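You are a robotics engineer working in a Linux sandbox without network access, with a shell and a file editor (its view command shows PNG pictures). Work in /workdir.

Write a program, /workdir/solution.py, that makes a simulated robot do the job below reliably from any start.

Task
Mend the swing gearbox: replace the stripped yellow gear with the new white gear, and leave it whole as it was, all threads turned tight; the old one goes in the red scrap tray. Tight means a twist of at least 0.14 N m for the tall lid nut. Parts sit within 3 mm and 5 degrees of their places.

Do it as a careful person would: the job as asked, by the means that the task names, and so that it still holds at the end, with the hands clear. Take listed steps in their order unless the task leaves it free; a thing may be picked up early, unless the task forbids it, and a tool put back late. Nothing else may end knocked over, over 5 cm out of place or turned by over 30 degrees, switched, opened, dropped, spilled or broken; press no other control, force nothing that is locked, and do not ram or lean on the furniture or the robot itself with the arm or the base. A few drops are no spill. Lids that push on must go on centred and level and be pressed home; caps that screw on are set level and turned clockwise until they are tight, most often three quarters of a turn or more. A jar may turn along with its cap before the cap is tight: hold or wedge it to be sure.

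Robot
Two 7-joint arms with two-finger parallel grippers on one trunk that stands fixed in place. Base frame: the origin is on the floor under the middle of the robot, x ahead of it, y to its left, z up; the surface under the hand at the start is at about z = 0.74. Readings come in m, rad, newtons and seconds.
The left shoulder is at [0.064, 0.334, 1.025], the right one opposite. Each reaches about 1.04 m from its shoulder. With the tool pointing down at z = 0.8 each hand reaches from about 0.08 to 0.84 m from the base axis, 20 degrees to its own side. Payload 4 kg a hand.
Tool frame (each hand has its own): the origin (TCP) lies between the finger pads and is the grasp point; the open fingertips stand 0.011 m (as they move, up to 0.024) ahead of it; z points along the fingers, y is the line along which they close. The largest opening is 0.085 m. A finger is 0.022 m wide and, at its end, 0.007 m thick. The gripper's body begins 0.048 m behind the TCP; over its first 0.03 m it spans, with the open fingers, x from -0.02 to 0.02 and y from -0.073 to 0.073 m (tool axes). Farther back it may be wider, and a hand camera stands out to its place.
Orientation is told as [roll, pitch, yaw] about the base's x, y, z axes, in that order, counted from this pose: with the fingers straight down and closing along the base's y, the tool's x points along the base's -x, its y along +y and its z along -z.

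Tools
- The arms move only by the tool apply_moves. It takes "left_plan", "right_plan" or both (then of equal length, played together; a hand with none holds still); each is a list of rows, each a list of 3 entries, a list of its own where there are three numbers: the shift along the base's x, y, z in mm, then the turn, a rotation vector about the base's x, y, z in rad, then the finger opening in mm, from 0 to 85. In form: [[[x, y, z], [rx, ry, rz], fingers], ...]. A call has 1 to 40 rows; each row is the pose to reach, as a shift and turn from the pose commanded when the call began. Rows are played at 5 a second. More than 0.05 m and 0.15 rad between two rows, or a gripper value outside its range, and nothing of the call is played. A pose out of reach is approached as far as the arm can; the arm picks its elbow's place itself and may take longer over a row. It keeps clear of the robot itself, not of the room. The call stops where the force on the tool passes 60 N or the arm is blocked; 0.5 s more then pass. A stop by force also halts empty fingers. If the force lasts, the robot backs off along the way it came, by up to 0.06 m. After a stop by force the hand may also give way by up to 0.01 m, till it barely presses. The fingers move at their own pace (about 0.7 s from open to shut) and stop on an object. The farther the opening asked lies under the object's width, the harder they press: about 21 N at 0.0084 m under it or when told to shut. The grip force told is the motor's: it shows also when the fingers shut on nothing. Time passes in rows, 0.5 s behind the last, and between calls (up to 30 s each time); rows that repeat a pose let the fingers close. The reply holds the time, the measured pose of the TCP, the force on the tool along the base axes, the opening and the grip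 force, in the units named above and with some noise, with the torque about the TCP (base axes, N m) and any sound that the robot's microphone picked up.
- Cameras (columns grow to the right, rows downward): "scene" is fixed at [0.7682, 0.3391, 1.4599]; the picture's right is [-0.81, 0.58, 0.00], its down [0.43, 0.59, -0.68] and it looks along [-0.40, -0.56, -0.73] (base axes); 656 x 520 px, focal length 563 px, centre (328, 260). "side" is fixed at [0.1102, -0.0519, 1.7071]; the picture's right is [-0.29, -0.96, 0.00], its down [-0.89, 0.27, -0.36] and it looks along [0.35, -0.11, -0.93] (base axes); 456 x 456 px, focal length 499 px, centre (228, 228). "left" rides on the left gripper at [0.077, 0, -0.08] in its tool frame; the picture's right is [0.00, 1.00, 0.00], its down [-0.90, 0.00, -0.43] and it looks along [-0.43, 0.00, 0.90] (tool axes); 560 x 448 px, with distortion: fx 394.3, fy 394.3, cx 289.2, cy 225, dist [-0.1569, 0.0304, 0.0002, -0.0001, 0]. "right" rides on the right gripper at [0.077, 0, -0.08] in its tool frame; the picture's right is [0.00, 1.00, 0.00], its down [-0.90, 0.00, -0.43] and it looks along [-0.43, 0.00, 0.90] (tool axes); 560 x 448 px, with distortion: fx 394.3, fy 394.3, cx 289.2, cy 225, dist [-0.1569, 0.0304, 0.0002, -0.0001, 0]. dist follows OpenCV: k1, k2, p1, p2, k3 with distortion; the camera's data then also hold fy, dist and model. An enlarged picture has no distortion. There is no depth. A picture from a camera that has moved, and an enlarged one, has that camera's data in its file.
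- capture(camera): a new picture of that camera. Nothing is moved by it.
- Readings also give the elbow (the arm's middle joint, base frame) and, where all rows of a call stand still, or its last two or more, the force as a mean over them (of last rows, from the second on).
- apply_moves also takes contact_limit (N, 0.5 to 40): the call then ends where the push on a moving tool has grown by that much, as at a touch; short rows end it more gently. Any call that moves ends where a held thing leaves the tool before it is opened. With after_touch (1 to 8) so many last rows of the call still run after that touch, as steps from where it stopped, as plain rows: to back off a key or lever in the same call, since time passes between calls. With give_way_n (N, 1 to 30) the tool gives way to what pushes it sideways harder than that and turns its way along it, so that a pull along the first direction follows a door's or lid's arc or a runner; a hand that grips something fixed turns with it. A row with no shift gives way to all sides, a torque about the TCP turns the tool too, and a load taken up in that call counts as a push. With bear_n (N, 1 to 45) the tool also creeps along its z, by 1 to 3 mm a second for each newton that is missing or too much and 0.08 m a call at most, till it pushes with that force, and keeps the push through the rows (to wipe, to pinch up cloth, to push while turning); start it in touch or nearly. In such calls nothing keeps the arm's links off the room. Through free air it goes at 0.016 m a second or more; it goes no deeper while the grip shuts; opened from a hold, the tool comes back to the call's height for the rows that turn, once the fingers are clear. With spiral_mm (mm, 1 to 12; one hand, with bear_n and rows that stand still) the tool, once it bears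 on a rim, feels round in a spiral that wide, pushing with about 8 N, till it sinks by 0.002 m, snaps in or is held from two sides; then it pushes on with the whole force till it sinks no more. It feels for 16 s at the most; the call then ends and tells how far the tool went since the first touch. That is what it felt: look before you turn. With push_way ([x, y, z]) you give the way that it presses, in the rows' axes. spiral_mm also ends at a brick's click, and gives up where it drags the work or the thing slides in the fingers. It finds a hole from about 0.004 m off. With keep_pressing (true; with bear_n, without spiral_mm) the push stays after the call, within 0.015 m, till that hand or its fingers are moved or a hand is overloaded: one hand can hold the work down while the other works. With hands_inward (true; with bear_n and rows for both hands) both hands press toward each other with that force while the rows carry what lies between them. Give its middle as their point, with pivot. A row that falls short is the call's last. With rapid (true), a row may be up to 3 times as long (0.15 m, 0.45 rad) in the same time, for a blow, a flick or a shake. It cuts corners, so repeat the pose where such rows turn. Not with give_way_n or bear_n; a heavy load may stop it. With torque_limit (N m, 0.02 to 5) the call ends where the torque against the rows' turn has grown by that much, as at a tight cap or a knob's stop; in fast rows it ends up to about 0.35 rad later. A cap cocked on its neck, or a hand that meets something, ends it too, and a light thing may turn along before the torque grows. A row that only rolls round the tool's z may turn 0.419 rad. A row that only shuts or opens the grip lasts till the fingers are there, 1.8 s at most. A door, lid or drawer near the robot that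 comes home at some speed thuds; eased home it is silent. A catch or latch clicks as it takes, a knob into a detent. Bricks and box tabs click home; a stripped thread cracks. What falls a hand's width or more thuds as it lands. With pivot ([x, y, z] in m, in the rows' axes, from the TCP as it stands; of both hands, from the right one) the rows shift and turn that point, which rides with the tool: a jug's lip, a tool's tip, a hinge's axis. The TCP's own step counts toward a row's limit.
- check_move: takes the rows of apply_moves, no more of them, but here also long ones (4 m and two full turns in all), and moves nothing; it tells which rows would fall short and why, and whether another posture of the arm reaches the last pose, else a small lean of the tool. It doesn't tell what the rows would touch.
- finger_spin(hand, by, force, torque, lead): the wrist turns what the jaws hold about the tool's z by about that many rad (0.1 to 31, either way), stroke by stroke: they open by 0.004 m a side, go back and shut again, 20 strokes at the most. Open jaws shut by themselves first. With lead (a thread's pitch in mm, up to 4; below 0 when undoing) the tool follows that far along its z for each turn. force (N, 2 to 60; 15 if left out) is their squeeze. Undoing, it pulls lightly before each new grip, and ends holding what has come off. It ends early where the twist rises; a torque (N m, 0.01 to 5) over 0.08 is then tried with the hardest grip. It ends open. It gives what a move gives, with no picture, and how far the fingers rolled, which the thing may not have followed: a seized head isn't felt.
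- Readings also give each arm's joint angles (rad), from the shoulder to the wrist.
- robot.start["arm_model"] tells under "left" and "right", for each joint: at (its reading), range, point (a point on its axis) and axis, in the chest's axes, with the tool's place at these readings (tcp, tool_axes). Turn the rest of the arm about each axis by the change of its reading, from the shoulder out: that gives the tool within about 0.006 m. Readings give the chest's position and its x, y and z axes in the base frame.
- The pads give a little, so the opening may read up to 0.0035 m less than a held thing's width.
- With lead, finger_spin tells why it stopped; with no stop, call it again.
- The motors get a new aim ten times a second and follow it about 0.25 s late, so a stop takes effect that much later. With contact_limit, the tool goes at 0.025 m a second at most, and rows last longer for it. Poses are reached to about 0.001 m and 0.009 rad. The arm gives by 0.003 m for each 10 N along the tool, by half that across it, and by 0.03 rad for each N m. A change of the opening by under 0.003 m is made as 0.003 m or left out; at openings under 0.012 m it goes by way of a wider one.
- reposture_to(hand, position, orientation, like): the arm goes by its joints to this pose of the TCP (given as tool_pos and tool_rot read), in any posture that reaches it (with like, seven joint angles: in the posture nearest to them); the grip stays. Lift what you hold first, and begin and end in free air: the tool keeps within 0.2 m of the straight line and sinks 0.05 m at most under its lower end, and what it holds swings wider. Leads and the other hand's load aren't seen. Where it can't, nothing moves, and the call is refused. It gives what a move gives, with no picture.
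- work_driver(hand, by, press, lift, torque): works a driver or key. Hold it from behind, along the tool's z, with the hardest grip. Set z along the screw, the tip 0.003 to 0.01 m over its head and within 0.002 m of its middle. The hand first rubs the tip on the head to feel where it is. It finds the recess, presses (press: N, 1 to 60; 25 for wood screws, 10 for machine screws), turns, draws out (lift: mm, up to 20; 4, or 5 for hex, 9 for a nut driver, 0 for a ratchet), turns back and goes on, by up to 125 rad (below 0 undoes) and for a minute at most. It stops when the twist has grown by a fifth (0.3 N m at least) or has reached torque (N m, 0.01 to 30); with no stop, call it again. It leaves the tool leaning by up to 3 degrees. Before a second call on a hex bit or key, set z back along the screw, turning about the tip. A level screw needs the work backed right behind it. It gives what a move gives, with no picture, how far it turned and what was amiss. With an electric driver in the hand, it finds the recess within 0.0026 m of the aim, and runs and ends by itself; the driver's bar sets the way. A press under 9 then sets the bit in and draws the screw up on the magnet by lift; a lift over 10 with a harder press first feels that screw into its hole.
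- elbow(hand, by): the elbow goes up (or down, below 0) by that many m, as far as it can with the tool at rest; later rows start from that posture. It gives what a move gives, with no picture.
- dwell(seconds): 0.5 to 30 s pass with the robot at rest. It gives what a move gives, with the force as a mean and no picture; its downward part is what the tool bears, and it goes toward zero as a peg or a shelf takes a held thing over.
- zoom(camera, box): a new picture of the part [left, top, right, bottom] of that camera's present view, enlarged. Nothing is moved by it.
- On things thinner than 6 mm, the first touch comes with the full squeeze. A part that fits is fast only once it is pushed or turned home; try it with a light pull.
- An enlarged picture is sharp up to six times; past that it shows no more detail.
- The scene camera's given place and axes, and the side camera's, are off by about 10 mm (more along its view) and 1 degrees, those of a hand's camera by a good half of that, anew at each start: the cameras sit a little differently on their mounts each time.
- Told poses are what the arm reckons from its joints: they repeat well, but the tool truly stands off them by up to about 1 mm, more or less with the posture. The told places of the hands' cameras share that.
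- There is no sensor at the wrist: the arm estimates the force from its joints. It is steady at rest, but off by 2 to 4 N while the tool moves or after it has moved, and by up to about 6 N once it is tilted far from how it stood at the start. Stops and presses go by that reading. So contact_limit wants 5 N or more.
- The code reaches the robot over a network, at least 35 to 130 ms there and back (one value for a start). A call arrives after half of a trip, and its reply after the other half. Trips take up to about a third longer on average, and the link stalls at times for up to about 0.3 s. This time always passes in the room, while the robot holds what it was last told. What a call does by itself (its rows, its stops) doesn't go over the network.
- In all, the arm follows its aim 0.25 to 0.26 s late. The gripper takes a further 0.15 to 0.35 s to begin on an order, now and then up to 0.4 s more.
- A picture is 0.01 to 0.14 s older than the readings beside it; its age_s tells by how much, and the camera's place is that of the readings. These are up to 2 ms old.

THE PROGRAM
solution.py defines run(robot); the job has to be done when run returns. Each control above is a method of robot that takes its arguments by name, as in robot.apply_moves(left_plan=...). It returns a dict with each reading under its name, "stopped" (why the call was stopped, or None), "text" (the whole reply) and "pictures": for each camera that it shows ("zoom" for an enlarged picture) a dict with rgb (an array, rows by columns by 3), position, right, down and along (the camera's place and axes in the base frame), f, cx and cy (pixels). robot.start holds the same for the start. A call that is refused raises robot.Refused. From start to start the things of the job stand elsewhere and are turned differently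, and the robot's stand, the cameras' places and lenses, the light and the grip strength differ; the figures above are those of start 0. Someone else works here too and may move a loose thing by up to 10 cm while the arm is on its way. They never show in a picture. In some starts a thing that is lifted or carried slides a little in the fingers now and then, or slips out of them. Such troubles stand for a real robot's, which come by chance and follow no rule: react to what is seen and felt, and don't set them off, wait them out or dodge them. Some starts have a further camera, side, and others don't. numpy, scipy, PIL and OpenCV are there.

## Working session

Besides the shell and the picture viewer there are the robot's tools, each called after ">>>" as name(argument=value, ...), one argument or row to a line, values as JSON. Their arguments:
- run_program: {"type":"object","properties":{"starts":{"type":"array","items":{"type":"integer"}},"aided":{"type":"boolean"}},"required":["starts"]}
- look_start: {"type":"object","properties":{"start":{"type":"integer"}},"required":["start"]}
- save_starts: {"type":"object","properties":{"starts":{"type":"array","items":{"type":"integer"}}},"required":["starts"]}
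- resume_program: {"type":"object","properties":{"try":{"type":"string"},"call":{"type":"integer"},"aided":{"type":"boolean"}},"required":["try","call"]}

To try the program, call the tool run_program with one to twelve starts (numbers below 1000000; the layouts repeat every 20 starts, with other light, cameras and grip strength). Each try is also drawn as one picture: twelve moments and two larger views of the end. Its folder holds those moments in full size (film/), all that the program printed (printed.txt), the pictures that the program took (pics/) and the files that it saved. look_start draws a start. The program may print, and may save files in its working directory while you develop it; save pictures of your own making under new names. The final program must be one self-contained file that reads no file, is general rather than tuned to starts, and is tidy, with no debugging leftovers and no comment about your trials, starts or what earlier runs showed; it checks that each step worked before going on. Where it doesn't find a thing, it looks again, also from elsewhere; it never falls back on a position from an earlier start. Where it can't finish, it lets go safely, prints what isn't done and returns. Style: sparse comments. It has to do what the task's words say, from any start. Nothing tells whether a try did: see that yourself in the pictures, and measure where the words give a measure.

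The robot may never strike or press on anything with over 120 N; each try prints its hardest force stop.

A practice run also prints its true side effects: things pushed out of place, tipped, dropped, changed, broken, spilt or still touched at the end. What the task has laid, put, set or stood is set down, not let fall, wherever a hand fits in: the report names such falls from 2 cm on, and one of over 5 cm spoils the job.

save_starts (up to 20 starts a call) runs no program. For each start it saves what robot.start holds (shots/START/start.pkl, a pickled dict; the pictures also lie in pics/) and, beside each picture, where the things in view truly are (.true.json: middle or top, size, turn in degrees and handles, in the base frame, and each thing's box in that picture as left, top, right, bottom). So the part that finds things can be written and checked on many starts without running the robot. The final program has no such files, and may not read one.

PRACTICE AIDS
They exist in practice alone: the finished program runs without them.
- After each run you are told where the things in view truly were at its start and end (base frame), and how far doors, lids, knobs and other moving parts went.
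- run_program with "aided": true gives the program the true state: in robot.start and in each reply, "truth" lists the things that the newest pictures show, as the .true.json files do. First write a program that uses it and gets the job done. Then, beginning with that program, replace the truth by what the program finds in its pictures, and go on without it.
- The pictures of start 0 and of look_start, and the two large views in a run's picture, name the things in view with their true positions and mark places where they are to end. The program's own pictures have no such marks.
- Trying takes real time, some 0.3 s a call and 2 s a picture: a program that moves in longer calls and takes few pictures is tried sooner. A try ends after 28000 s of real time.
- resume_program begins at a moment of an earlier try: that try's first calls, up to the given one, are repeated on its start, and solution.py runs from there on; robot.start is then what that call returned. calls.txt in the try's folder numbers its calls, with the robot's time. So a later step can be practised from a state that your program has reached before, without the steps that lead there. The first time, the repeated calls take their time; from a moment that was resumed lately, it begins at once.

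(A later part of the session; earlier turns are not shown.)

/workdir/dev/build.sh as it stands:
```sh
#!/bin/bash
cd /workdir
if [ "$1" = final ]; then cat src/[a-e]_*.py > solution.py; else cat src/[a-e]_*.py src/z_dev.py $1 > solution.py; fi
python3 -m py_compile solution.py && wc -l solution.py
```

```bash
cd /workdir; cat src/e_job.py
```

```text
# ---------------------------------------------------------------- the bench

SURVEY = [(390, -300), (390, -130), (390, 40)]
WIDER_SURVEY = [(300, -220), (500, -220), (500, 0), (300, 0), (390, 200), (390, -400)]
ROUND_GEARBOX = [(PI / 2, 0, 180, 0), (PI / 2, 0.35, 190, 0), (PI / 2 + 0.6, 0, 200, 0.3),
                 (PI, 0, 200, 0), (3 * PI / 2, 0, 200, 0), (PI + 0.6, 0.35, 260, 0)]
ROUND_PART = [(PI / 2, 0.45), (PI / 2, -0.05), (PI, 0), (3 * PI / 2, 0), (5.9, 0)]
CRUISE = TABLE + 135
HOME = pose((400, -130, 1030), UP * PI / 2)
FAINT, SEEN, SURE = 0.22, 0.3, 0.42


class Bench:
    """What is known of the things on the table, and how to get about and look at them."""

    def __init__(self, robot):
        self.hand = Hand(robot)
        self.room = Thing('room', ROOM)
        self.gearbox, self.board, self.tray = Thing('gearbox', GEARBOX), Thing('board', BOARD), Thing('tray', TRAY)
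        self.knob, self.nuts, self.lid, self.spring = knob(), [nut() for _ in STUDS], lid(), spring()
        self.old, self.new = gear('old gear', yellow), gear('new gear', white)
        self.parts = [self.knob, *self.nuts, self.lid, self.spring, self.old, self.new]
        self.things = [self.gearbox, self.board, self.tray, *self.parts]

    def others(self, *things, room=False):
        known = [other for other in self.things + [self.room] * room if other.local is not None]
        return [(other.shape, other.pose) for other in known if other not in things]

    def clearance(self, T, opening, *spared):
        """The least gap between the gripper and anything known."""
        body = gripper(round(opening))
        points, back = mapped(T, body.points), inverse(T)
        return min((min(shape.distance(mapped(inverse(P), points)), body.distance(mapped(back @ P, shape.points)))
                    for shape, P in self.others(*spared, room=True)), default=np.inf)

    def route(self, target):
        """The poses over the hand and over the target between which it clears everything."""
        ends = self.hand.aim, target
        height = CRUISE + max(map(self.hand.overhang, ends))
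        return [raised(T, max(0, height - T[2, 3])) for T in ends]

    def travel(self, target):
        """Go to a pose over the work; tells whether the hand got there."""
        if self.hand.elbow_strays() and gap(self.hand.aim, target) > 60 and self.cruise(HOME):
            self.hand.reposture(HOME)
        return self.cruise(target)

    def cruise(self, target):
        hand, route = self.hand, self.route(target)
        if np.hypot(*(target - hand.aim)[:2, 3]) < 4 and swing(hand.aim, target) < 0.1:
            arrived = hand.move(target, step=5, rest=1, contact_limit=10)
        elif gap(route[1], target) < 1:
            arrived = hand.move(*route, rest=2)
        else:
            arrived = hand.move(*route) and hand.move(target, step=5, rest=1, contact_limit=10)
        if not arrived:
            hand.move(raised(hand.aim, 25), rest=2)
        return arrived

    def look_at(self, point, yaw=PI / 2, tilt=0.35, distance=440, roll=0.0):
        """A view of a point, from as near the given side as reach and room allow; none if they don't."""
        for pitch, side in (0, 0), (-0.15, 0), (0, 0.2), (0.2, 0), (-0.3, 0), (0, -0.2), (0, 0.4), (0.4, 0):
            T = viewpoint(np.asarray(point, float), yaw, tilt + pitch, distance, roll + side)
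            if strain(T) < 1 and self.clearance(T, self.hand.opening, self.hand.held) > 8:
                self.travel(T)
                return [self.hand.look()]
        return []

    def survey(self, places):
        return [view for x, y in places for view in self.look_at((x, y, TABLE))]

    def close_views(self, part, point):
        """Enlarged views of a part at this point, from three sides from which nothing hides it."""
        views, others = [], self.others(part)
        for yaw, tilt in ROUND_PART:
            eye = mapped(viewpoint(point, yaw, tilt, 260), CAMERA)
            front = point + UP * 4 + unit(eye - point) * 12
            hidden = any(shape.hides(mapped(inverse(T), [front]), mapped(inverse(T), eye))[0] for shape, T in others)
            if len(views) < 3 and not hidden:
                views += [self.hand.zoom(wide, [point], 22 + 1.3 * part.size) for wide in self.look_at(point, yaw, tilt, 260)]
        return views

    def find_everything(self):
        self.hand.reposture(viewpoint(np.r_[SURVEY[0], TABLE], PI / 2, 0.35, 440))
        views = self.survey(SURVEY)
        rough = find_gearbox(views)
        if rough.score < 0.5:
            views += self.survey(WIDER_SURVEY[:-1])
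            rough = find_gearbox(views)
        if rough.score < 0.3:
            raise Trouble('the gearbox was not found')
        rough = pose([*rough.pose[:2, 3], TABLE]) @ spun(heading(rough.pose))
        close = [view for way in ROUND_GEARBOX for view in self.look_at(mapped(rough, [0, -7, 90]), *way)]
        match = calibrate(close + views[1:2], rough)
        if match.score < 0.5:
            raise Trouble('the gearbox could not be measured')
        self.hand.fix = close[0].fix
        for view in views:
            view.fix = self.hand.fix
        self.gearbox.is_at(match.pose)
        self.room.is_at(pose(match.pose[:3, 3]))
        self.assign_seats()
        self.find_support(self.tray, views)
        self.find_support(self.board, views)
        likely = spots(views, white, self.new.size, TABLE + 15, self.others(self.board, self.tray, room=True))
        self.seek(self.new, likely[0] if likely else self.gearbox.pose[:3, 3])

    def assign_seats(self):
        seats = [(self.knob, 0, 99, SHAFT_TOP, PI), (self.lid, 0, 58, SHAFT_TOP, PI / 2),
                 (self.spring, 0, 72, SHAFT_TOP, PI / 2), (self.old, 0, 52, SHAFT_TOP, PI / 2)]
        for part, y, z, top, yaw in seats + [(nut, y, 62, STUD_TOP, PI) for nut, y in zip(self.nuts, STUDS)]:
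            part.seat = part.place = Place(self.gearbox, pose([0, y, z]), top - z, yaw + heading(self.gearbox.pose))
            part.support, part.local = self.gearbox, part.seat.local

    def find_support(self, thing, views=()):
        """Find the tray or the board, or the gearbox anew."""
        others = self.others(thing, *(part for part in self.parts if part.support is thing))
        for places in ([] if views else SURVEY), WIDER_SURVEY:
            views = [*views, *self.survey(places)]
            if thing is self.gearbox:
                match = best(follow(GEARBOX, thing.pose, [view], self.others(thing), 120) for view in views)
            else:
                match = find_oblong(thing.shape, views, (95, 255) if thing is self.tray else (15, 95), others)
            if match.pose is None:
                continue
            T = pose([*match.pose[:2, 3], self.room.pose[2, 3]]) @ spun(heading(match.pose))
            close = self.look_at(T[:3, 3], PI if thing is self.tray else PI / 2, 0.05, 270) or views
            T, score = follow(thing.shape, T, close, others, 10)
            if thing is self.board:
                close = close + self.look_at(T[:3, 3], PI / 2, 0.6, 270)
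                T, _ = best(fit(PEGS, T @ spun(turn), close, [1, 1, 1, 1e-3, 1e-3, 0.02], (2, 1.2, 0.8, 0.5), others)
                            for turn in (0, PI))
            if score > 0.25:
                return thing.is_at(T)
        raise Trouble(f'the {thing.name} was not found')

    def find_on_post(self, part, place):
        seat = place.support.pose @ place.local
        views = self.close_views(part, mapped(seat, UP * part.height / 2) + UP * 5)
        if not views:
            return NO_MATCH
        starts = [scan(part.shape, [raised(seat, rise) @ spun(spin) for spin in part.spins(0.072)[:4]], views, 3, part.size / 25)[0]
                  for rise in (0, 4, 8)]
        return best(refit(part, start, views, self.others(part), 1e-3) for start in starts)

    def find_loose(self, part, wide):
        """Enlarge the likeliest spots of the picture just taken, and measure the best of them from near."""
        others, guess = self.others(part, room=True), NO_MATCH
        known = self.others(*(thing for thing in self.things if thing not in self.parts or thing.tint is not part.tint), room=True)
        for spot in spots([wide], part.tint, part.size, TABLE + 15, known)[:5]:
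            if guess.score < 0.55:
                guess = best([guess, find_part(part, spot, [self.hand.zoom(wide, [spot], 22 + 1.3 * part.size)], others)])
        if guess.score < FAINT:
            return NO_MATCH
        point = mapped(guess.pose, UP * part.height / 2)
        views = self.close_views(part, point)
        return best([find_part(part, point, views, others), refit(part, guess.pose, views, others, 0.12)]) if views else guess

    def sightings(self, part, near, places):
        for place in places:
            if place and place.post:
                yield self.find_on_post(part, place), place
        box = self.gearbox.pose[:2, 3]
        looks = [(near[:2], PI / 2, 0.35), (near[:2], 3 * PI / 2, 0.1), (box, 3 * PI / 2, 0), (box, 5.9, 0), (box, PI / 2, 0)]
        for (x, y), yaw, tilt in looks + [(place, PI / 2, 0.35) for place in SURVEY + WIDER_SURVEY]:
            for wide in self.look_at((x, y, TABLE), yaw, tilt, 420):
                yield self.find_loose(part, wide), None

    def seek(self, part, near, places=()):
        """Find a part: on the posts of these places, then round a point, round the gearbox and all over the table."""
        part.support = part.local = part.place = None
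        found = [(FAINT, None, None)]
        for (T, score), place in self.sightings(part, near, places):
            if T is not None:
                found.append((score * 0.7 ** sum(gap(T, miss) < 8 for miss in part.misses), T, place))
            if found[-1][0] > SURE:
                break
        _, T, part.place = max(found, key=lambda sighting: sighting[0])
        if T is None:
            raise Trouble(f'the {part.name} was not found')
        part.lay(part.place.support if part.place else self.room, T)

    def track(self, support, views):
        """Bring the pose of a support up to date; tells whether it stood about where it was believed."""
        if support is self.room:
            return True
        before, others = support.pose, self.others(support)
        T, score = follow(support.shape, before, views, others, 15)
        if support is self.board:
            T, _ = fit(PEGS, T, views, [0.6, 0.6, 0.1, 1e-4, 1e-4, 0.005], (1, 0.6, 0.4), others)
        if score < FAINT:
            self.find_support(support)
            return False
        support.is_at(T)
        return gap(before, T) < 4

    def sight(self, part, views):
        """Measure a part where it is believed to be; tells whether it is there."""
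        T, upright = part.pose, lean(part.pose) < 0.05
        play = 0.7 if part.place and part.place.post and part is not self.spring else 2.0
        slack = [play, play, 0.2, 1e-3, 1e-3, part.spin_slack] if upright else [play, play, 0.4, 0.02, 0.02, 0.04]
        turns = (0, -0.07, 0.07, 0.14) if part.period == TOOTH else (0,)
        match = best(fit(part.outline(T), T @ spun(turn), views, slack, (reach, 0.6, 0.4), self.others(part),
                         inverse(T) @ pose(part.middle)) for turn in turns for reach in (1, 2.5))
        seen = match.score > (SEEN if upright else FAINT)
        if seen:
            part.is_at(match.pose)
        return seen

    def sight_held(self, part, views):
        """Measure how the part sits between the pads, along which it may have slid."""
        axes, others = inverse(part.local) @ pose(-UP * 15), self.others(part)

        def fitted(slide, slack, reach):
            start = self.hand.pose @ raised(part.local, -slide)
            return fit(part.outline(start), start, views, slack + [0.003, 0.003, part.spin_slack], (reach, 0.6, 0.4), others, axes)

        firm = best(fitted(0, [1, 0.3, 0.15], reach) for reach in (1, 1.8))
        slid = best(fitted(slide, [0.1, 0.3, 1], 1) for slide in range(2, 13, 2))
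        sideways = abs((inverse(self.hand.pose) @ firm.pose - part.local)[0, 3])
        match = slid if slid.score > firm.score * (1.15 if sideways < 1.5 else 0.95) else firm
        if match.score > FAINT:
            part.is_at(match.pose)


# ---------------------------------------------------------------- the job

STROKE = (0.9, 5.9)
Option = namedtuple('Option', 'cost pose opening choice')


class Job(Bench):
    def __init__(self, robot):
        super().__init__(robot)
        self.steps = []

    def choose(self, options, room, spared, failed=()):
        """The cheapest option that is in reach and leaves the gripper about `room` mm on its way in."""
        failed, queue = list(failed), [(o.cost + 10 * max(0, strain(o.pose) - 0.85), i, 0) for i, o in enumerate(options)]
        heapq.heapify(queue)
        while queue:
            cost, i, stage = heapq.heappop(queue)
            _, T, opening, choice = options[i]
            if stage < 2 and any(gap(T, bad) < 12 and swing(T, bad) < 0.25 for bad in failed):
                heapq.heappush(queue, (cost + 6, i, 2))
            elif stage % 2 == 0:
                tight = self.clearance(T, opening, *spared)
                around = min(self.clearance(way, opening, *spared) for way in (raised(T, 4), T @ pose(UP * 35)))
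                heapq.heappush(queue, (cost + 0.5 * max(0, room - around) + 6 * max(0, -tight), i, stage + 1))
            elif self.hand.reaches(*self.route(T), T):
                return choice
            elif len(failed) < 30:
                failed.append(T)
            else:
                break
        raise Trouble('a place is out of reach')

    def choose_grasp(self, part, failed):
        yaw, T = part.place.yaw if part.place else PI / 2, part.pose
        grasps = [(0.0 if part.place else 1.0, grasp) for grasp in proper_grasps(part, part.opening)]
        if not part.place:
            grasps += [(0.0, grasp) for grasp in proper_grasps(part, part.width + 14)]
            grasps += [(3 + cost, grasp) for cost, grasp in side_grasps(part)]
        options = [Option(cost + 0.1 * abs(wrist_yaw(T @ grasp.local) - yaw) + lean(T @ grasp.local), T @ grasp.local, grasp.opening, grasp)
                   for cost, grasp in grasps if strain(T @ grasp.local) < 1]
        return self.choose(options, 1.5 if part.place else 4, [part] if part.place else [], failed)

    def inspect(self, part, *points):
        return self.hand.inspect([part.middle, *points], 10 + 0.8 * part.width)

    def take(self, part):
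        """Pick a part up, from above if it stands free."""
        hand, failed = self.hand, []
        for _ in range(8):
            grasp = self.choose_grasp(part, failed)
            post = part.place.post if part.place else 0
            hover = pose(UP * (max(post, part.height) + 38 - part.hold[2] if grasp.proper else 35))
            hand.opening = min(grasp.opening + 12, 85)
            arrived = self.travel(part.pose @ grasp.local @ hover)
            views = self.inspect(part)
            if not self.track(part.support, views):
                continue
            if not self.sight(part, views):
                part.misses.append(part.pose)
                self.seek(part, part.middle, [part.place])
            elif arrived and self.grip(part, grasp, hover):
                return part.misses.clear()
            else:
                failed.append(part.pose @ grasp.local)
                if not part.place:
                    self.seek(part, part.middle)
        raise Trouble(f'the {part.name} could not be taken')

    def grip(self, part, grasp, hover):
        """Close on the part and draw it off its place; tells whether it is in the hand."""
        hand, T = self.hand, part.pose @ grasp.local
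        threaded = part in self.nuts and part.place is part.seat
        if threaded:
            T = placed(spun(STROKE[0]), T[:3, 3])
        hand.opening, hand.grasp = grasp.opening, grasp
        hand.move(T @ hover, rest=1)
        hand.move(T, step=4, contact_limit=7)
        if gap(hand.pose, T) < 2.5:
            hand.fingers(grasp.width - 9)
            if abs(hand.width - grasp.width) > 2.5:
                part.misses.append(part.pose)
            elif (not threaded or self.unscrew(part)) and self.draw_off(part):
                return True
            hand.fingers(grasp.opening)
        hand.move(hand.aim @ hover, step=10)
        return False

    def draw_off(self, part):
        hand, place, support, start = self.hand, part.place, part.support, self.hand.aim
        if part is self.old and not self.new.seat:
            self.new.seat = place._replace(local=place.local @ spun(heading(part.local)))
        part.lay(hand, part.pose)
        hand.held, part.place = part, None
        clear = raised(start, (place.post if place else 0) + 14)
        if any(hand.move(clear, step=4, contact_limit=14) for _ in range(2 if part is self.knob else 1)):
            return True
        hand.move(start, step=4, contact_limit=7)
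        part.lay(support, part.pose)
        hand.held, part.place = None, place
        return False

    def lay_down(self, part):
        """Set the held part on a free spot of the table, as nearly upright as the grasp allows."""
        hand, others, options = self.hand, self.others(part), []
        _, pitch, height = stance(part, hand.grasp._replace(local=inverse(part.local)))
        for x, y in product(range(-135, 170, 20), range(-160, 340, 20)):
            spot = mapped(self.room.pose, (x, y, 0))
            free = min(shape.distance(mapped(inverse(T), [spot + UP * 3])) for shape, T in others) - part.size
            if free > 15 and strain(pose(spot + part.hold) @ spun(PI)) < 0.93:
                for yaw in np.arange(1, 6.3, 0.5):
                    T = spun(yaw) @ pose(turn=(0, pitch, 0))
                    T = placed(T, spot + UP * height - mapped(T @ part.local, UP * part.height / 2) * [1, 1, 0])
                    cost = 0.08 * max(0, 50 - free) + np.hypot(x, y) / 200 + 0.1 * yaw
                    options += [Option(cost, raised(T, 10), hand.grasp.opening, T)] * bool(strain(T) < 1)
        target = self.choose(options, 10, [part])
        self.travel(raised(target, 25))
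        hand.move(raised(target, 12), step=4, contact_limit=7)
        hand.move(raised(target, -3), step=2, contact_limit=6)
        part.lay(self.room, part.pose)
        hand.held = part.place = None
        hand.fingers(hand.grasp.opening)
        hand.move(hand.aim @ pose(UP * 45), step=8)

    def stroke(self, nut, start, end, squeeze):
        """Turn a nut from one heading of the hand to another, following its thread."""
        hand, grasp = self.hand, mapped(nut.pose, nut.hold)
        if hand.opening > nut.width:
            hand.move(pose(grasp) @ spun(start))
            hand.fingers(nut.width - squeeze)
        rise = (end - start) * LEAD
        nut.is_at(raised(nut.pose, rise))
        hand.move(pose(grasp + UP * rise) @ spun(end))

    def unscrew(self, nut):
        """Turn the nut until a light pull lifts it; tells whether it came free."""
        hand = self.hand
        for _ in range(12):
            self.stroke(nut, *STROKE, 9)
            if nut.local[2, 3] > nut.seat.local[2, 3] + THREAD:
                turned = hand.aim
                if hand.move(raised(turned, 5), step=1, contact_limit=6):
                    nut.is_at(raised(nut.pose, 5))
                    return True
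                hand.move(turned, step=2)
                nut.is_at(raised(nut.pose, -0.4))
            hand.fingers(nut.opening)
        return False

    def tighten(self, nut, angle, torque):
        self.hand.fingers(nut.opening)
        self.hand.move(pose(mapped(nut.pose, nut.hold)) @ spun(3.5))
        return self.hand.twist(angle, torque)

    def screw(self, nut):
        """Run the nut down with a light grip, then tighten it in short turns; tells whether it is tight."""
        hand, axis = self.hand, pose(nut.pose[:3, 3])
        turns = np.linspace(0, wrist_yaw(hand.aim) - STROKE[0], 24)
        hand.move(*(raised(axis @ spun(-turn) @ inverse(axis) @ hand.aim, -turn * LEAD) for turn in turns[1:]))
        nut.local = raised(nut.seat.local, THREAD - turns[-1] * LEAD)
        for _ in range(5):
            hand.fingers(nut.opening)
            self.stroke(nut, STROKE[1], STROKE[0] + 0.3, 4.5)
        nut.local = nut.seat.local
        tight = any(self.tighten(nut, 0.7, torque) for torque in [0.18] * 10 + [0.15] * 6)
        for torque in (0.21, 0.25) if tight else ():
            self.tighten(nut, 0.35, torque)
        return tight

    def push_home(self, knob):
        """Press on the knob's top with shut fingers; tells whether it snapped in."""
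        hand = self.hand
        top = placed(hand.aim, mapped(knob.pose, UP * (knob.height + tip_reach(0))))
        hand.fingers(knob.opening)
        hand.move(raised(top, 10), step=10)
        hand.fingers(0)
        hand.move(raised(top, -3), step=2, contact_limit=6)
        for force in 26, 36:
            if 'snap' not in hand.sounds:
                hand.press(force)
        hand.move(raised(top, 10), step=10)
        return 'snap' in hand.sounds

    def choose_spin(self, part, place, offset):
        """The turn about its axis with which the held part best goes in its place."""
        seat, options = place.support.pose @ place.local, []
        for turn in np.arange(offset, 2 * PI - 0.01, part.period or PI / 12):
            T = seat @ spun(turn) @ inverse(part.local)
            options += [Option(0.1 * abs(wrist_yaw(T) - place.yaw), T, part.opening, spun(turn))] * bool(strain(T) < 1)
        return self.choose(options, 1.5, [part])

    def put(self, part, place):
        """Set the held part in its place; tells whether it is there, and fast if it is to be."""
        hand = self.hand
        for attempt in range(4):
            local = place.local @ self.choose_spin(part, place, attempt // 2 * TOOTH / 2 if part is self.new else 0)
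            arrived = self.travel(raised(place.support.pose @ local @ inverse(part.local), place.post + 14))
            views = self.inspect(part, mapped(place.support.pose @ local, UP * place.post))
            self.sight_held(part, views)
            if self.track(place.support, views) and arrived and self.lower(part, place, place.support.pose @ local):
                break
        else:
            return False
        hand.held, part.place = None, place
        part.support, part.local = place.support, local @ spun(heading(inverse(place.support.pose @ local) @ part.pose))
        fast = True
        if place is part.seat and part in (self.knob, *self.nuts):
            fast = self.push_home(part) if part is self.knob else self.screw(part)
        hand.fingers(part.opening)
        hand.move(raised(hand.aim, part.pose[2, 3] + max(place.post, part.height) + 38 - hand.aim[2, 3]), step=10, rest=2)
        views = self.inspect(part)
        self.track(place.support, views)
        return self.sight(part, views) and fast

    def lower(self, part, place, seat):
        """Lower the held part over its post, feeling for the hole if need be; tells whether it is down."""
        hand, target = self.hand, seat @ inverse(part.local)
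        depth = THREAD if part in self.nuts and place is part.seat else 0.0

        def down():
            return part.pose[2, 3] < seat[2, 3] + depth + 3.5

        hand.sounds.clear()
        hand.move(raised(target, place.post + 8), step=5, rest=1)
        hand.move(raised(target, place.post + 6), raised(target, depth - 1.5), step=2, contact_limit=6)
        if not down():
            self.sight_held(part, self.inspect(part))
        if place.post and not down():
            hand.press(8, spiral_mm=3)
        if down():
            return True
        hand.move(raised(hand.aim, target[2, 3] + place.post + 14 - hand.aim[2, 3]), step=4, contact_limit=14)
        return False

    def shift(self, part, place):
        """Bring a part to a place, or with none to a free spot of the table; whatever falls is picked up again."""
        for _ in range(10):
            try:
                self.take(part)
                if place and self.hand.grasp.proper and self.put(part, place):
                    return
                if self.hand.held:
                    self.lay_down(part)
                    self.seek(part, part.middle)
                if not place:
                    return
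            except Dropped:
                self.hand.held = None
                self.hand.fingers(part.opening)
                self.hand.move(self.route(self.hand.aim)[0], step=20)
                self.seek(part, self.hand.pose[:3, 3], [part.seat, part.parking])
        raise Trouble(f'the {part.name} would not go in its place')

    def assign_parking(self):
        for part, peg in (self.nuts[0], 0), (self.nuts[1], 1), (self.knob, 2), (self.spring, 3):
            part.parking = Place(self.board, pose([*PEG_PLACES[peg], BOARD_TOP]), PEG_TOP - BOARD_TOP, PI / 2)
        turn = PI * round(wrap(heading(self.gearbox.pose) - heading(self.board.pose)) / PI)
        self.lid.parking = Place(self.board, pose([0, 0, BOARD_TOP]) @ spun(turn), 0, PI / 2)
        options = []
        for spot in product((-35, -18, 0, 18, 35), (-22, 0, 22), [4]):
            T = pose(mapped(self.tray.pose, spot + self.old.hold), UP * PI)
            options.append(Option(-0.01 * T[1, 3], T, self.old.opening, pose(spot)))
        self.old.parking = Place(self.tray, self.choose(options, 10, []), 0, PI)

    def mend(self):
        removed = [self.knob, *self.nuts, self.lid, self.spring, self.old]
        fitted = [self.new, self.spring, self.lid, *self.nuts, self.knob]
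        self.steps = [('take off', part) for part in removed] + [('fit', part) for part in fitted]
        self.find_everything()
        self.assign_parking()
        if lean(self.new.pose) > 0.1 or BOARD.distance(mapped(inverse(self.board.pose), [self.new.middle])) < 35:
            self.shift(self.new, None)
        while self.steps:
            action, part = self.steps[0]
            self.shift(part, part.seat if action == 'fit' else part.parking)
            self.steps.pop(0)

    def withdraw(self):
        """Set down what is held, and take the hand clear of the work."""
        hand = self.hand
        try:
            if hand.held:
                self.lay_down(hand.held)
        except (Trouble, Dropped) as trouble:
            print(f'The {hand.held.name} could not be set down ({trouble}).')
            hand.held = None
        self.cruise(HOME)


def run(robot):
    job = Job(robot)
    try:
        park_left_arm(robot)
        job.mend()
        print('The gearbox is mended and the old gear is in the tray.')
    except (Trouble, robot.Refused) as trouble:
        print(f'Stopped: {trouble}. Not done:', ', '.join(f'{action} the {part.name}' for action, part in job.steps))
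    job.withdraw()
```

```bash
cd /workdir; cat src/z_dev.py; cat dev/x_drop.py; cat dev/dg.py; cat dev/sm.sh dev/lg.sh dev/vw.py dev/t17.py; ls runs | tail -20
```

```text
# ======== development only ========
import pickle, time, traceback
np.set_printoptions(precision=2, suppress=True, linewidth=200)
_LOG = open('log.txt', 'w'); _S = dict(t=0., ey=0., truth={}, views=[], job=None, n=0)
def log(*a): print('%6.1f #%d' % (_S['t'], _S['n']), *a, file=_LOG, flush=True)
def fmt(T): return 'None' if T is None else '%s r%s' % (T[:3, 3].round(2), np.r_[rotvec(spun(-heading(T)) @ T)[:2], heading(T)].round(3).tolist())
def _swivel(rep):
    T = pose(np.array(rep['right_tool_pos']) * 1000, Rotation.from_euler('xyz', rep['right_tool_rot']).as_rotvec())
    inward = np.cross(UP, mapped(T, UP * 290) - SHOULDER)
    return (np.array(rep['right_elbow']) * 1000 - SHOULDER) @ inward / np.linalg.norm(inward) - 45 * (1.3 - wrist_yaw(T))
class _Robot:
    def __init__(s, r): s._r = r; s.start = r.start; s.Refused = r.Refused
    def __getattr__(s, name):
        f = getattr(s._r, name)
        def call(**kw):
            rep = f(**kw); _S['n'] += 1
            if 'time_s' in rep: _S['t'] = rep['time_s']
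            for t in rep.get('truth', []):
                if 'centre' not in t: continue
                new = (tuple(t['centre']), t.get('yaw'), t.get('tilt')); old = _S['truth'].setdefault(t['name'], [])
                if new not in old[-(3 if 'nut' in t['name'] else 1):]:
                    if 'shorts' not in t['name']: log('        TRUE', t['name'], *new)
                    old.append(new)
            if 'right_tool_pos' in rep:
                _S['ey'] = min(_S['ey'], rep['right_elbow'][1])
                extra = [l.replace('the force on the tool changed by as much as was asked; the commanded pose now', 'TOUCH')[:170] for l in rep['text'].split('\n') if l and not l.startswith(('left_', 'right_', 'chest', 'time_s', 'right joints'))]
                opt = {k: v for k, v in kw.items() if 'plan' not in k and k not in ('position', 'orientation', 'like', 'hand')}
                log('    ', name[:6], len(kw.get('right_plan', [])), opt or '', np.array(rep['right_tool_pos']) * 1000, np.array(rep['right_tool_rot']).tolist(),
                    'F', np.array(rep['right_contact_force']), 'Tz', rep['right_wrist_torque'][2], 'w%.1f g%.0f ey%.2f sw%.0f q7 %.2f' % (rep['right_grip_width'] * 1000, rep['right_grip_force'], rep['right_elbow'][1], _swivel(rep), rep['right_joint angles'][6]), *extra)
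            elif name == 'check_move' and 'every row' not in rep['text']: log('    CHECK', rep['text'][:300].replace('\n', ' '))
            return rep
        return call
def _wrap(cls, name, show):
    f = getattr(cls, name)
    def g(self, *a, **k):
        pre = show(self, a, None, True)
        if pre: log(name, pre)
        r = f(self, *a, **k)
        post = show(self, a, r, False)
        if post: log('  ->', name, post)
        return r
    setattr(cls, name, g)
for _n in ('take', 'put', 'seek', 'find_support', 'unscrew', 'screw', 'lower', 'lay_down', 'grip', 'push_home'):
    _wrap(Job, _n, lambda s, a, r, pre: a[0].name if pre else '%s %s %s' % (a[0].name, r, fmt(a[0].pose)))
for _n in ('find_on_post', 'find_loose'):
    _wrap(Job, _n, lambda s, a, r, pre: None if pre else '%s %.2f %s' % (a[0].name, r.score, fmt(r.pose)))
_wrap(Job, 'choose_grasp', lambda s, a, r, pre: None if pre else '%s hand %s w%.0f o%.0f proper %s clr %.1f' % (a[0].name, fmt(a[0].pose @ r.local), r.width, r.opening, r.proper, s.clearance(a[0].pose @ r.local, r.opening, *[a[0]] * bool(a[0].place))))
_wrap(Job, 'track', lambda s, a, r, pre: None if pre else '%s %s %s' % (a[0].name, r, fmt(a[0].pose)))
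_wrap(Job, 'sight', lambda s, a, r, pre: None if pre else '%s %s local %s' % (a[0].name, r, fmt(a[0].local)))
_wrap(Job, 'sight_held', lambda s, a, r, pre: '%s was %s' % (a[0].name, fmt(a[0].local)) if pre else '%s %s local %s' % (a[0].name, r, fmt(a[0].local)))
_names = {id(v): k for k, v in globals().items() if isinstance(v, Shape)}
_fit = fit
def fit(shape, start, views, *a, **k):
    m = _fit(shape, start, views, *a, **k)
    if not _S.get('quiet'): log('       fit', _names.get(id(shape)), '%.2f' % m.score, 'moved', (m.pose - start)[:3, 3])
    return m
def _quiet(name):
    f = globals()[name]
    def g(*a, **k):
        _S['quiet'] = True; t = time.process_time(); m = f(*a, **k); _S['quiet'] = False
        log('  ', name, '%.2f' % m.score, fmt(m.pose), '%.1fs' % (time.process_time() - t)); return m
    globals()[name] = g
for _n in ('find_gearbox', 'find_oblong', 'calibrate', 'find_part'): _quiet(_n)
_view = Hand.view
def _viewlog(self, reply):
    v = _view(self, reply); job = _S['job']
    pic = dict(next(iter(reply['pictures'].values()))); pic['rgb'] = cv2.imencode('.png', np.asarray(pic['rgb']))[1]
    _S['views'].append(dict(n=_S['n'], t=_S['t'], pic=pic, hand=self.pose, aim=self.aim, w=self.width, fix=self.fix, held=self.held and self.held.name,
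                            things=[(t.name, _names[id(t.shape)], t.pose) for t in job.things if t.local is not None], truth=reply.get('truth')))
    if 'zoom' not in reply['pictures']: log('      look', len(_S['views']) - 1, 'pose-aim', (self.pose - self.aim)[:3, 3], (rotvec(self.pose @ inverse(self.aim)) * 1000).round())
    return v
Hand.view = _viewlog
_init = Job.__init__
def _jinit(self, robot): _S['job'] = self; _init(self, robot)
Job.__init__ = _jinit
_run = run
def run(robot):
    try: _run(_Robot(robot))
    except BaseException: log(traceback.format_exc()); print(traceback.format_exc()[-600:])
    finally:
        print('t=%.0f elbow %.2f calls %d' % (_S['t'], _S['ey'], _S['n'])); pickle.dump(_S['views'], open('views.pkl', 'wb'))

# ---- practice harness: let go of carried parts at random moments
_rng = np.random.default_rng(int(abs(np.sum(np.array([1.])))))
_D = dict(part=None, left=None, count={}, p=0.4)
_get = _Robot.__getattr__
def _getattr(s, name):
    call = _get(s, name)
    if name != 'apply_moves': return call
    def apply_moves(**kw):
        hand = _S['job'].hand; part = hand.held
        if 'rng' not in _D: _D['rng'] = np.random.default_rng(int(np.asarray(s.start['pictures']['scene']['rgb'], float).sum()) % 100003 + _SEED)
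        rng = _D['rng']
        if part is not _D['part']:
            _D['part'] = part; _D['left'] = None
            if part and _D['count'].get(id(part), 0) < 1 and rng.random() < _D['p'] * _WEIGHT.get(part.name, 1):
                _D['left'] = int(rng.integers(1, 26)); _D['low'] = part.pose[2, 3] + 12
        if part and _D['left'] is not None and 'right_plan' in kw and 'bear_n' not in kw:
            rows = kw['right_plan']
            for k, row in enumerate(rows):
                if hand.aim[2, 3] + row[0][2] + part.local[2, 3] > _D['low'] or _D['low'] < 0:
                    _D['low'] = -1; _D['left'] -= 1
                if _D['left'] == 0:
                    wide = min(85, hand.grasp.width + 5)
                    tail = (rows[k:] + rows[-1:] * 3)[:3]
                    plan = (rows[:k] + [[r[0], r[1], wide] for r in tail])[:38]
                    plan += [[plan[-1][0], plan[-1][1], wide], [plan[-1][0], plan[-1][1], max(0, hand.grasp.width - 9)]]
                    log('HARNESS left the tool', part.name, hand.aim[:3, 3] + row[0])
                    _D['left'] = None; _D['count'][id(part)] = 1
                    rep = dict(call(**dict(kw, right_plan=plan))); rep['stopped'] = 'the held thing left the tool'
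                    return rep
        return call(**kw)
    return apply_moves
_Robot.__getattr__ = _getattr
_SEED = 0
_WEIGHT = {'lid nut': 0.6}
import sys,re,glob
import numpy as np
for pat in sys.argv[1:]:
  for d in sorted(glob.glob('/workdir/runs/%s*'%pat)):
    try: L=open(d+'/log.txt').read().split('\n')
    except OSError: continue
    ev=[]; was=None; cur=''; spins=[]; fs=[]
    for l in L:
        m=re.match(r'\s*([\d.]+) #(\d+) (.*)',l)
        if not m:
            if 'Error' in l: ev.append(l[:100])
            continue
        n,s=m.group(2),re.sub(r'\s+',' ',m.group(3)).strip()
        if s.startswith(('put ','take ')): cur=s
        if 'left the tool' in s: ev.append(f'#{n} DROP[{cur}]')
        if s.startswith('seek') and int(n)>30 and 'new gear' not in s: ev.append(f'#{n} {s}')
        if s.startswith('-> seek') : ev.append(f'#{n} found {s.split("None")[1][:60]}') if int(n)>80 else None
        if s.startswith('-> find_loose') and float(re.search(r' (\d\.\d\d) ',s).group(1))<0.45: ev.append(f'#{n} weak {s[14:34]}')
        if re.match(r'-> (grip|put|lower|unscrew|screw|sight|track|push_home) .*False',s): ev.append(f'#{n} {s[3:].split("False")[0]}NO')
        if s.startswith('lay_down') and int(n)>70: ev.append(f'#{n} {s}')
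        if 'spiral_mm' in s:
            t=re.search(r'first touch: (\[.*?\])',s); ev.append(f'#{n} spiral[{cur[4:]}]'+(str([round(x*1000,1) for x in eval(t.group(1))]) if t else ''))
        if s.startswith('sight_held'): was=np.array(re.search(r'was \[(.*?)\]',s).group(1).split(),float)
        if s.startswith('-> sight_held'):
            now=np.array(re.search(r'local \[(.*?)\]',s).group(1).split(),float)
            if np.abs(now-was).max()>1.2: ev.append(f'#{n} slid[{cur[4:]}]{(now-was).round(1)}')
        if s.startswith('CHECK'): ev.append(f'#{n} check') if not ev or 'check' not in ev[-1] else None
        if s.startswith('repost') and int(n)>3: ev.append(f'#{n} repost')
        if s.startswith('finger'): fs.append(('S' if 'rose' in s else '-')+re.search(r"'torque': 0?([\d.]+)",s).group(1))
        if s.startswith('-> screw'): fs.append('|')
        if s.startswith('find_support') and int(n)>30: ev.append(f'#{n} {s}')
        if 'heard:' in s and not re.search('heard: (pop|snap)$',s): ev.append(f'#{n} '+s[s.index('heard:'):][:30])
        if 'stopped in row' in s and 'TOUCH' not in s and 'spiral' not in s and 'left the tool' not in s: ev.append(f'#{n} '+s[s.index('stopped in'):][:80])
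        if s.startswith('-> choose_grasp') and (float(s.split('clr')[1])<0.3 or 'False' in s): ev.append(f'#{n} grasp{s[15:].split("hand")[0]}{s[s.index("proper"):]}')
    print(d.split('/')[-1],' '.join(fs)); print('   ','; '.join(ev))
#!/bin/bash
# short story of a run
grep -v " fit \|TRUE\|look \|apply_\|sight_held\| track \|finger\|repost\| sight \| lower\| unscrew\| grip [a-z]*$\| screw" /workdir/runs/$1/log.txt | grep -v "#[0-9]* grip \|#[0-9]* put \|#[0-9]* take " | sed -E 's/ +/ /g; s/\[ /[/g' | cut -c1-${W:-170}
#!/bin/bash
# lg.sh run from to [exclude]
f=/workdir/runs/$1/log.txt
awk -v a=${2:-0} -v b=${3:-99999} '{n=$2; sub("#","",n); if (n+0>=a && n+0<=b) print}' $f | grep -v "${4:-zzzz}" | sed -E 's/ +/ /g; s/apply_ //; s/contact_limit/cl/; s/^ ?[0-9.]+ #/#/; s/stopped in row ([0-9]+) \(right hand\):/STOP\1/; s/TOUCH lies.*got/TOUCH/; s/; the commanded pose is now the measured one//; s/ ey-?[0-9.]+//; s/ q7 -?[0-9.]+//; s/\[ /[/g' | cut -c1-${W:-200}
import sys,pickle,cv2,numpy as np
sys.path.insert(0,'/workdir/dev')
from ds import *
def views(g,run):
    V=pickle.load(open(f'/workdir/runs/{run}/views.pkl','rb'))
    return V
def mk(g,d):
    pic=dict(d['pic']); pic['rgb']=cv2.imdecode(pic['rgb'],cv2.IMREAD_UNCHANGED)
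    return g['View'](pic,d['fix'],[(g['finger_mask'](d['w']),d['hand'])])
def bodies(g,d,skip=()): return [(g[s],T) for n,s,T in d['things'] if n not in skip]
if __name__=='__main__':
    g=load(); ims=[]; raw='-r' in sys.argv
    for a in sys.argv[1:]:
        if a=='-r': continue
        run,idx=a.split(':'); V=views(g,run)
        for i in idx.split(','):
            d=V[int(i)]; v=mk(g,d); B=bodies(g,d)
            im=draw(v,[] if raw else B,1,B); im=cv2.resize(im,(560,448))
            cv2.putText(im,f'{run} {i} #{d["n"]} {d["held"]}',(5,15),0,0.5,(255,255,0),1); ims.append(im)
    sheet(ims,3)
import sys,time; sys.path.insert(0,'/workdir/dev')
from drops import *
g=load(('a_core','b_models','c_find')); ims=[]; rng=np.random.default_rng(0)
P={'new':g['gear']('n',g['white']),'old':g['gear']('o',g['yellow']),'nut':g['nut'](),'knob':g['knob'](),'lid':g['lid'](),'spring':g['spring']()}
table=(g['Shape']([g['block'](-2000,2000,-2000,2000,-100,0,'mask')],floors=1),g['pose']((0,0,740)))
kinds=sys.argv[1].split(','); out=[]
for run,kind,c,tilt,wide,zoom,fixed,oth in cases(g):
    if kind not in kinds or not zoom: continue
    p=P[kind]; others=fixed+[table]; t=time.time()
    if len(sys.argv)>2 and run not in sys.argv[2].split(','): continue
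    if len(zoom)==3 and int(run)<40: first,pair=zoom[:1],zoom[1:]
    else: first,pair=zoom[:1],zoom[:2]
    m1=g['find_part'](p,c+np.r_[rng.normal(size=2)*p.size/5,0],first,others)
    m=g['find_part'](p,c+np.r_[rng.normal(size=2)*2,0],pair,others)
    if m1.pose is None: m1=g['Match'](np.eye(4),0.)
    m=g['best']([m,g['refit'](p,m1.pose,pair,others,0.12),g['Match'](np.eye(4),1e-3)])
    mid=lambda m: g['mapped'](m.pose,[0,0,p.height/2])
    print('%s %s t%d: one %.2f t%.0f %s | two %.2f t%.0f %s %.0fs'%(run,kind,tilt,m1.score,np.degrees(g['lean'](m1.pose)),(mid(m1)-c).round(),m.score,np.degrees(g['lean'](m.pose)),(mid(m)-c).round(1),time.time()-t),flush=True)
    out.append((run,kind,c,tilt,m.pose,others))
    if tilt>5 or m.score<0.45:
        for v in pair:
            im=draw(v,[(p.outline(m.pose),m.pose)],2,others,240); cv2.putText(im,f'{run} t{tilt} {m.score:.2f}',(2,14),0,.5,(0,255,0),1); ims.append(im)
pickle.dump([o[:5] for o in out],open('/tmp/found_%s.pkl'%kinds[0],'wb'))
sheet(ims,8,1920,'/tmp/m_%s.png'%kinds[0])
030_start40
030_start41
030_start49
030_start55
031_start41
032_start41
033_start42
033_start43
033_start44
033_start45
033_start48
033_start50
033_start57
033_start58
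034_start0
034_start11
034_start13
034_start16
034_start6
034_start9
```

```bash
cd /workdir; dev/build.sh
```

```text
1445 solution.py
```

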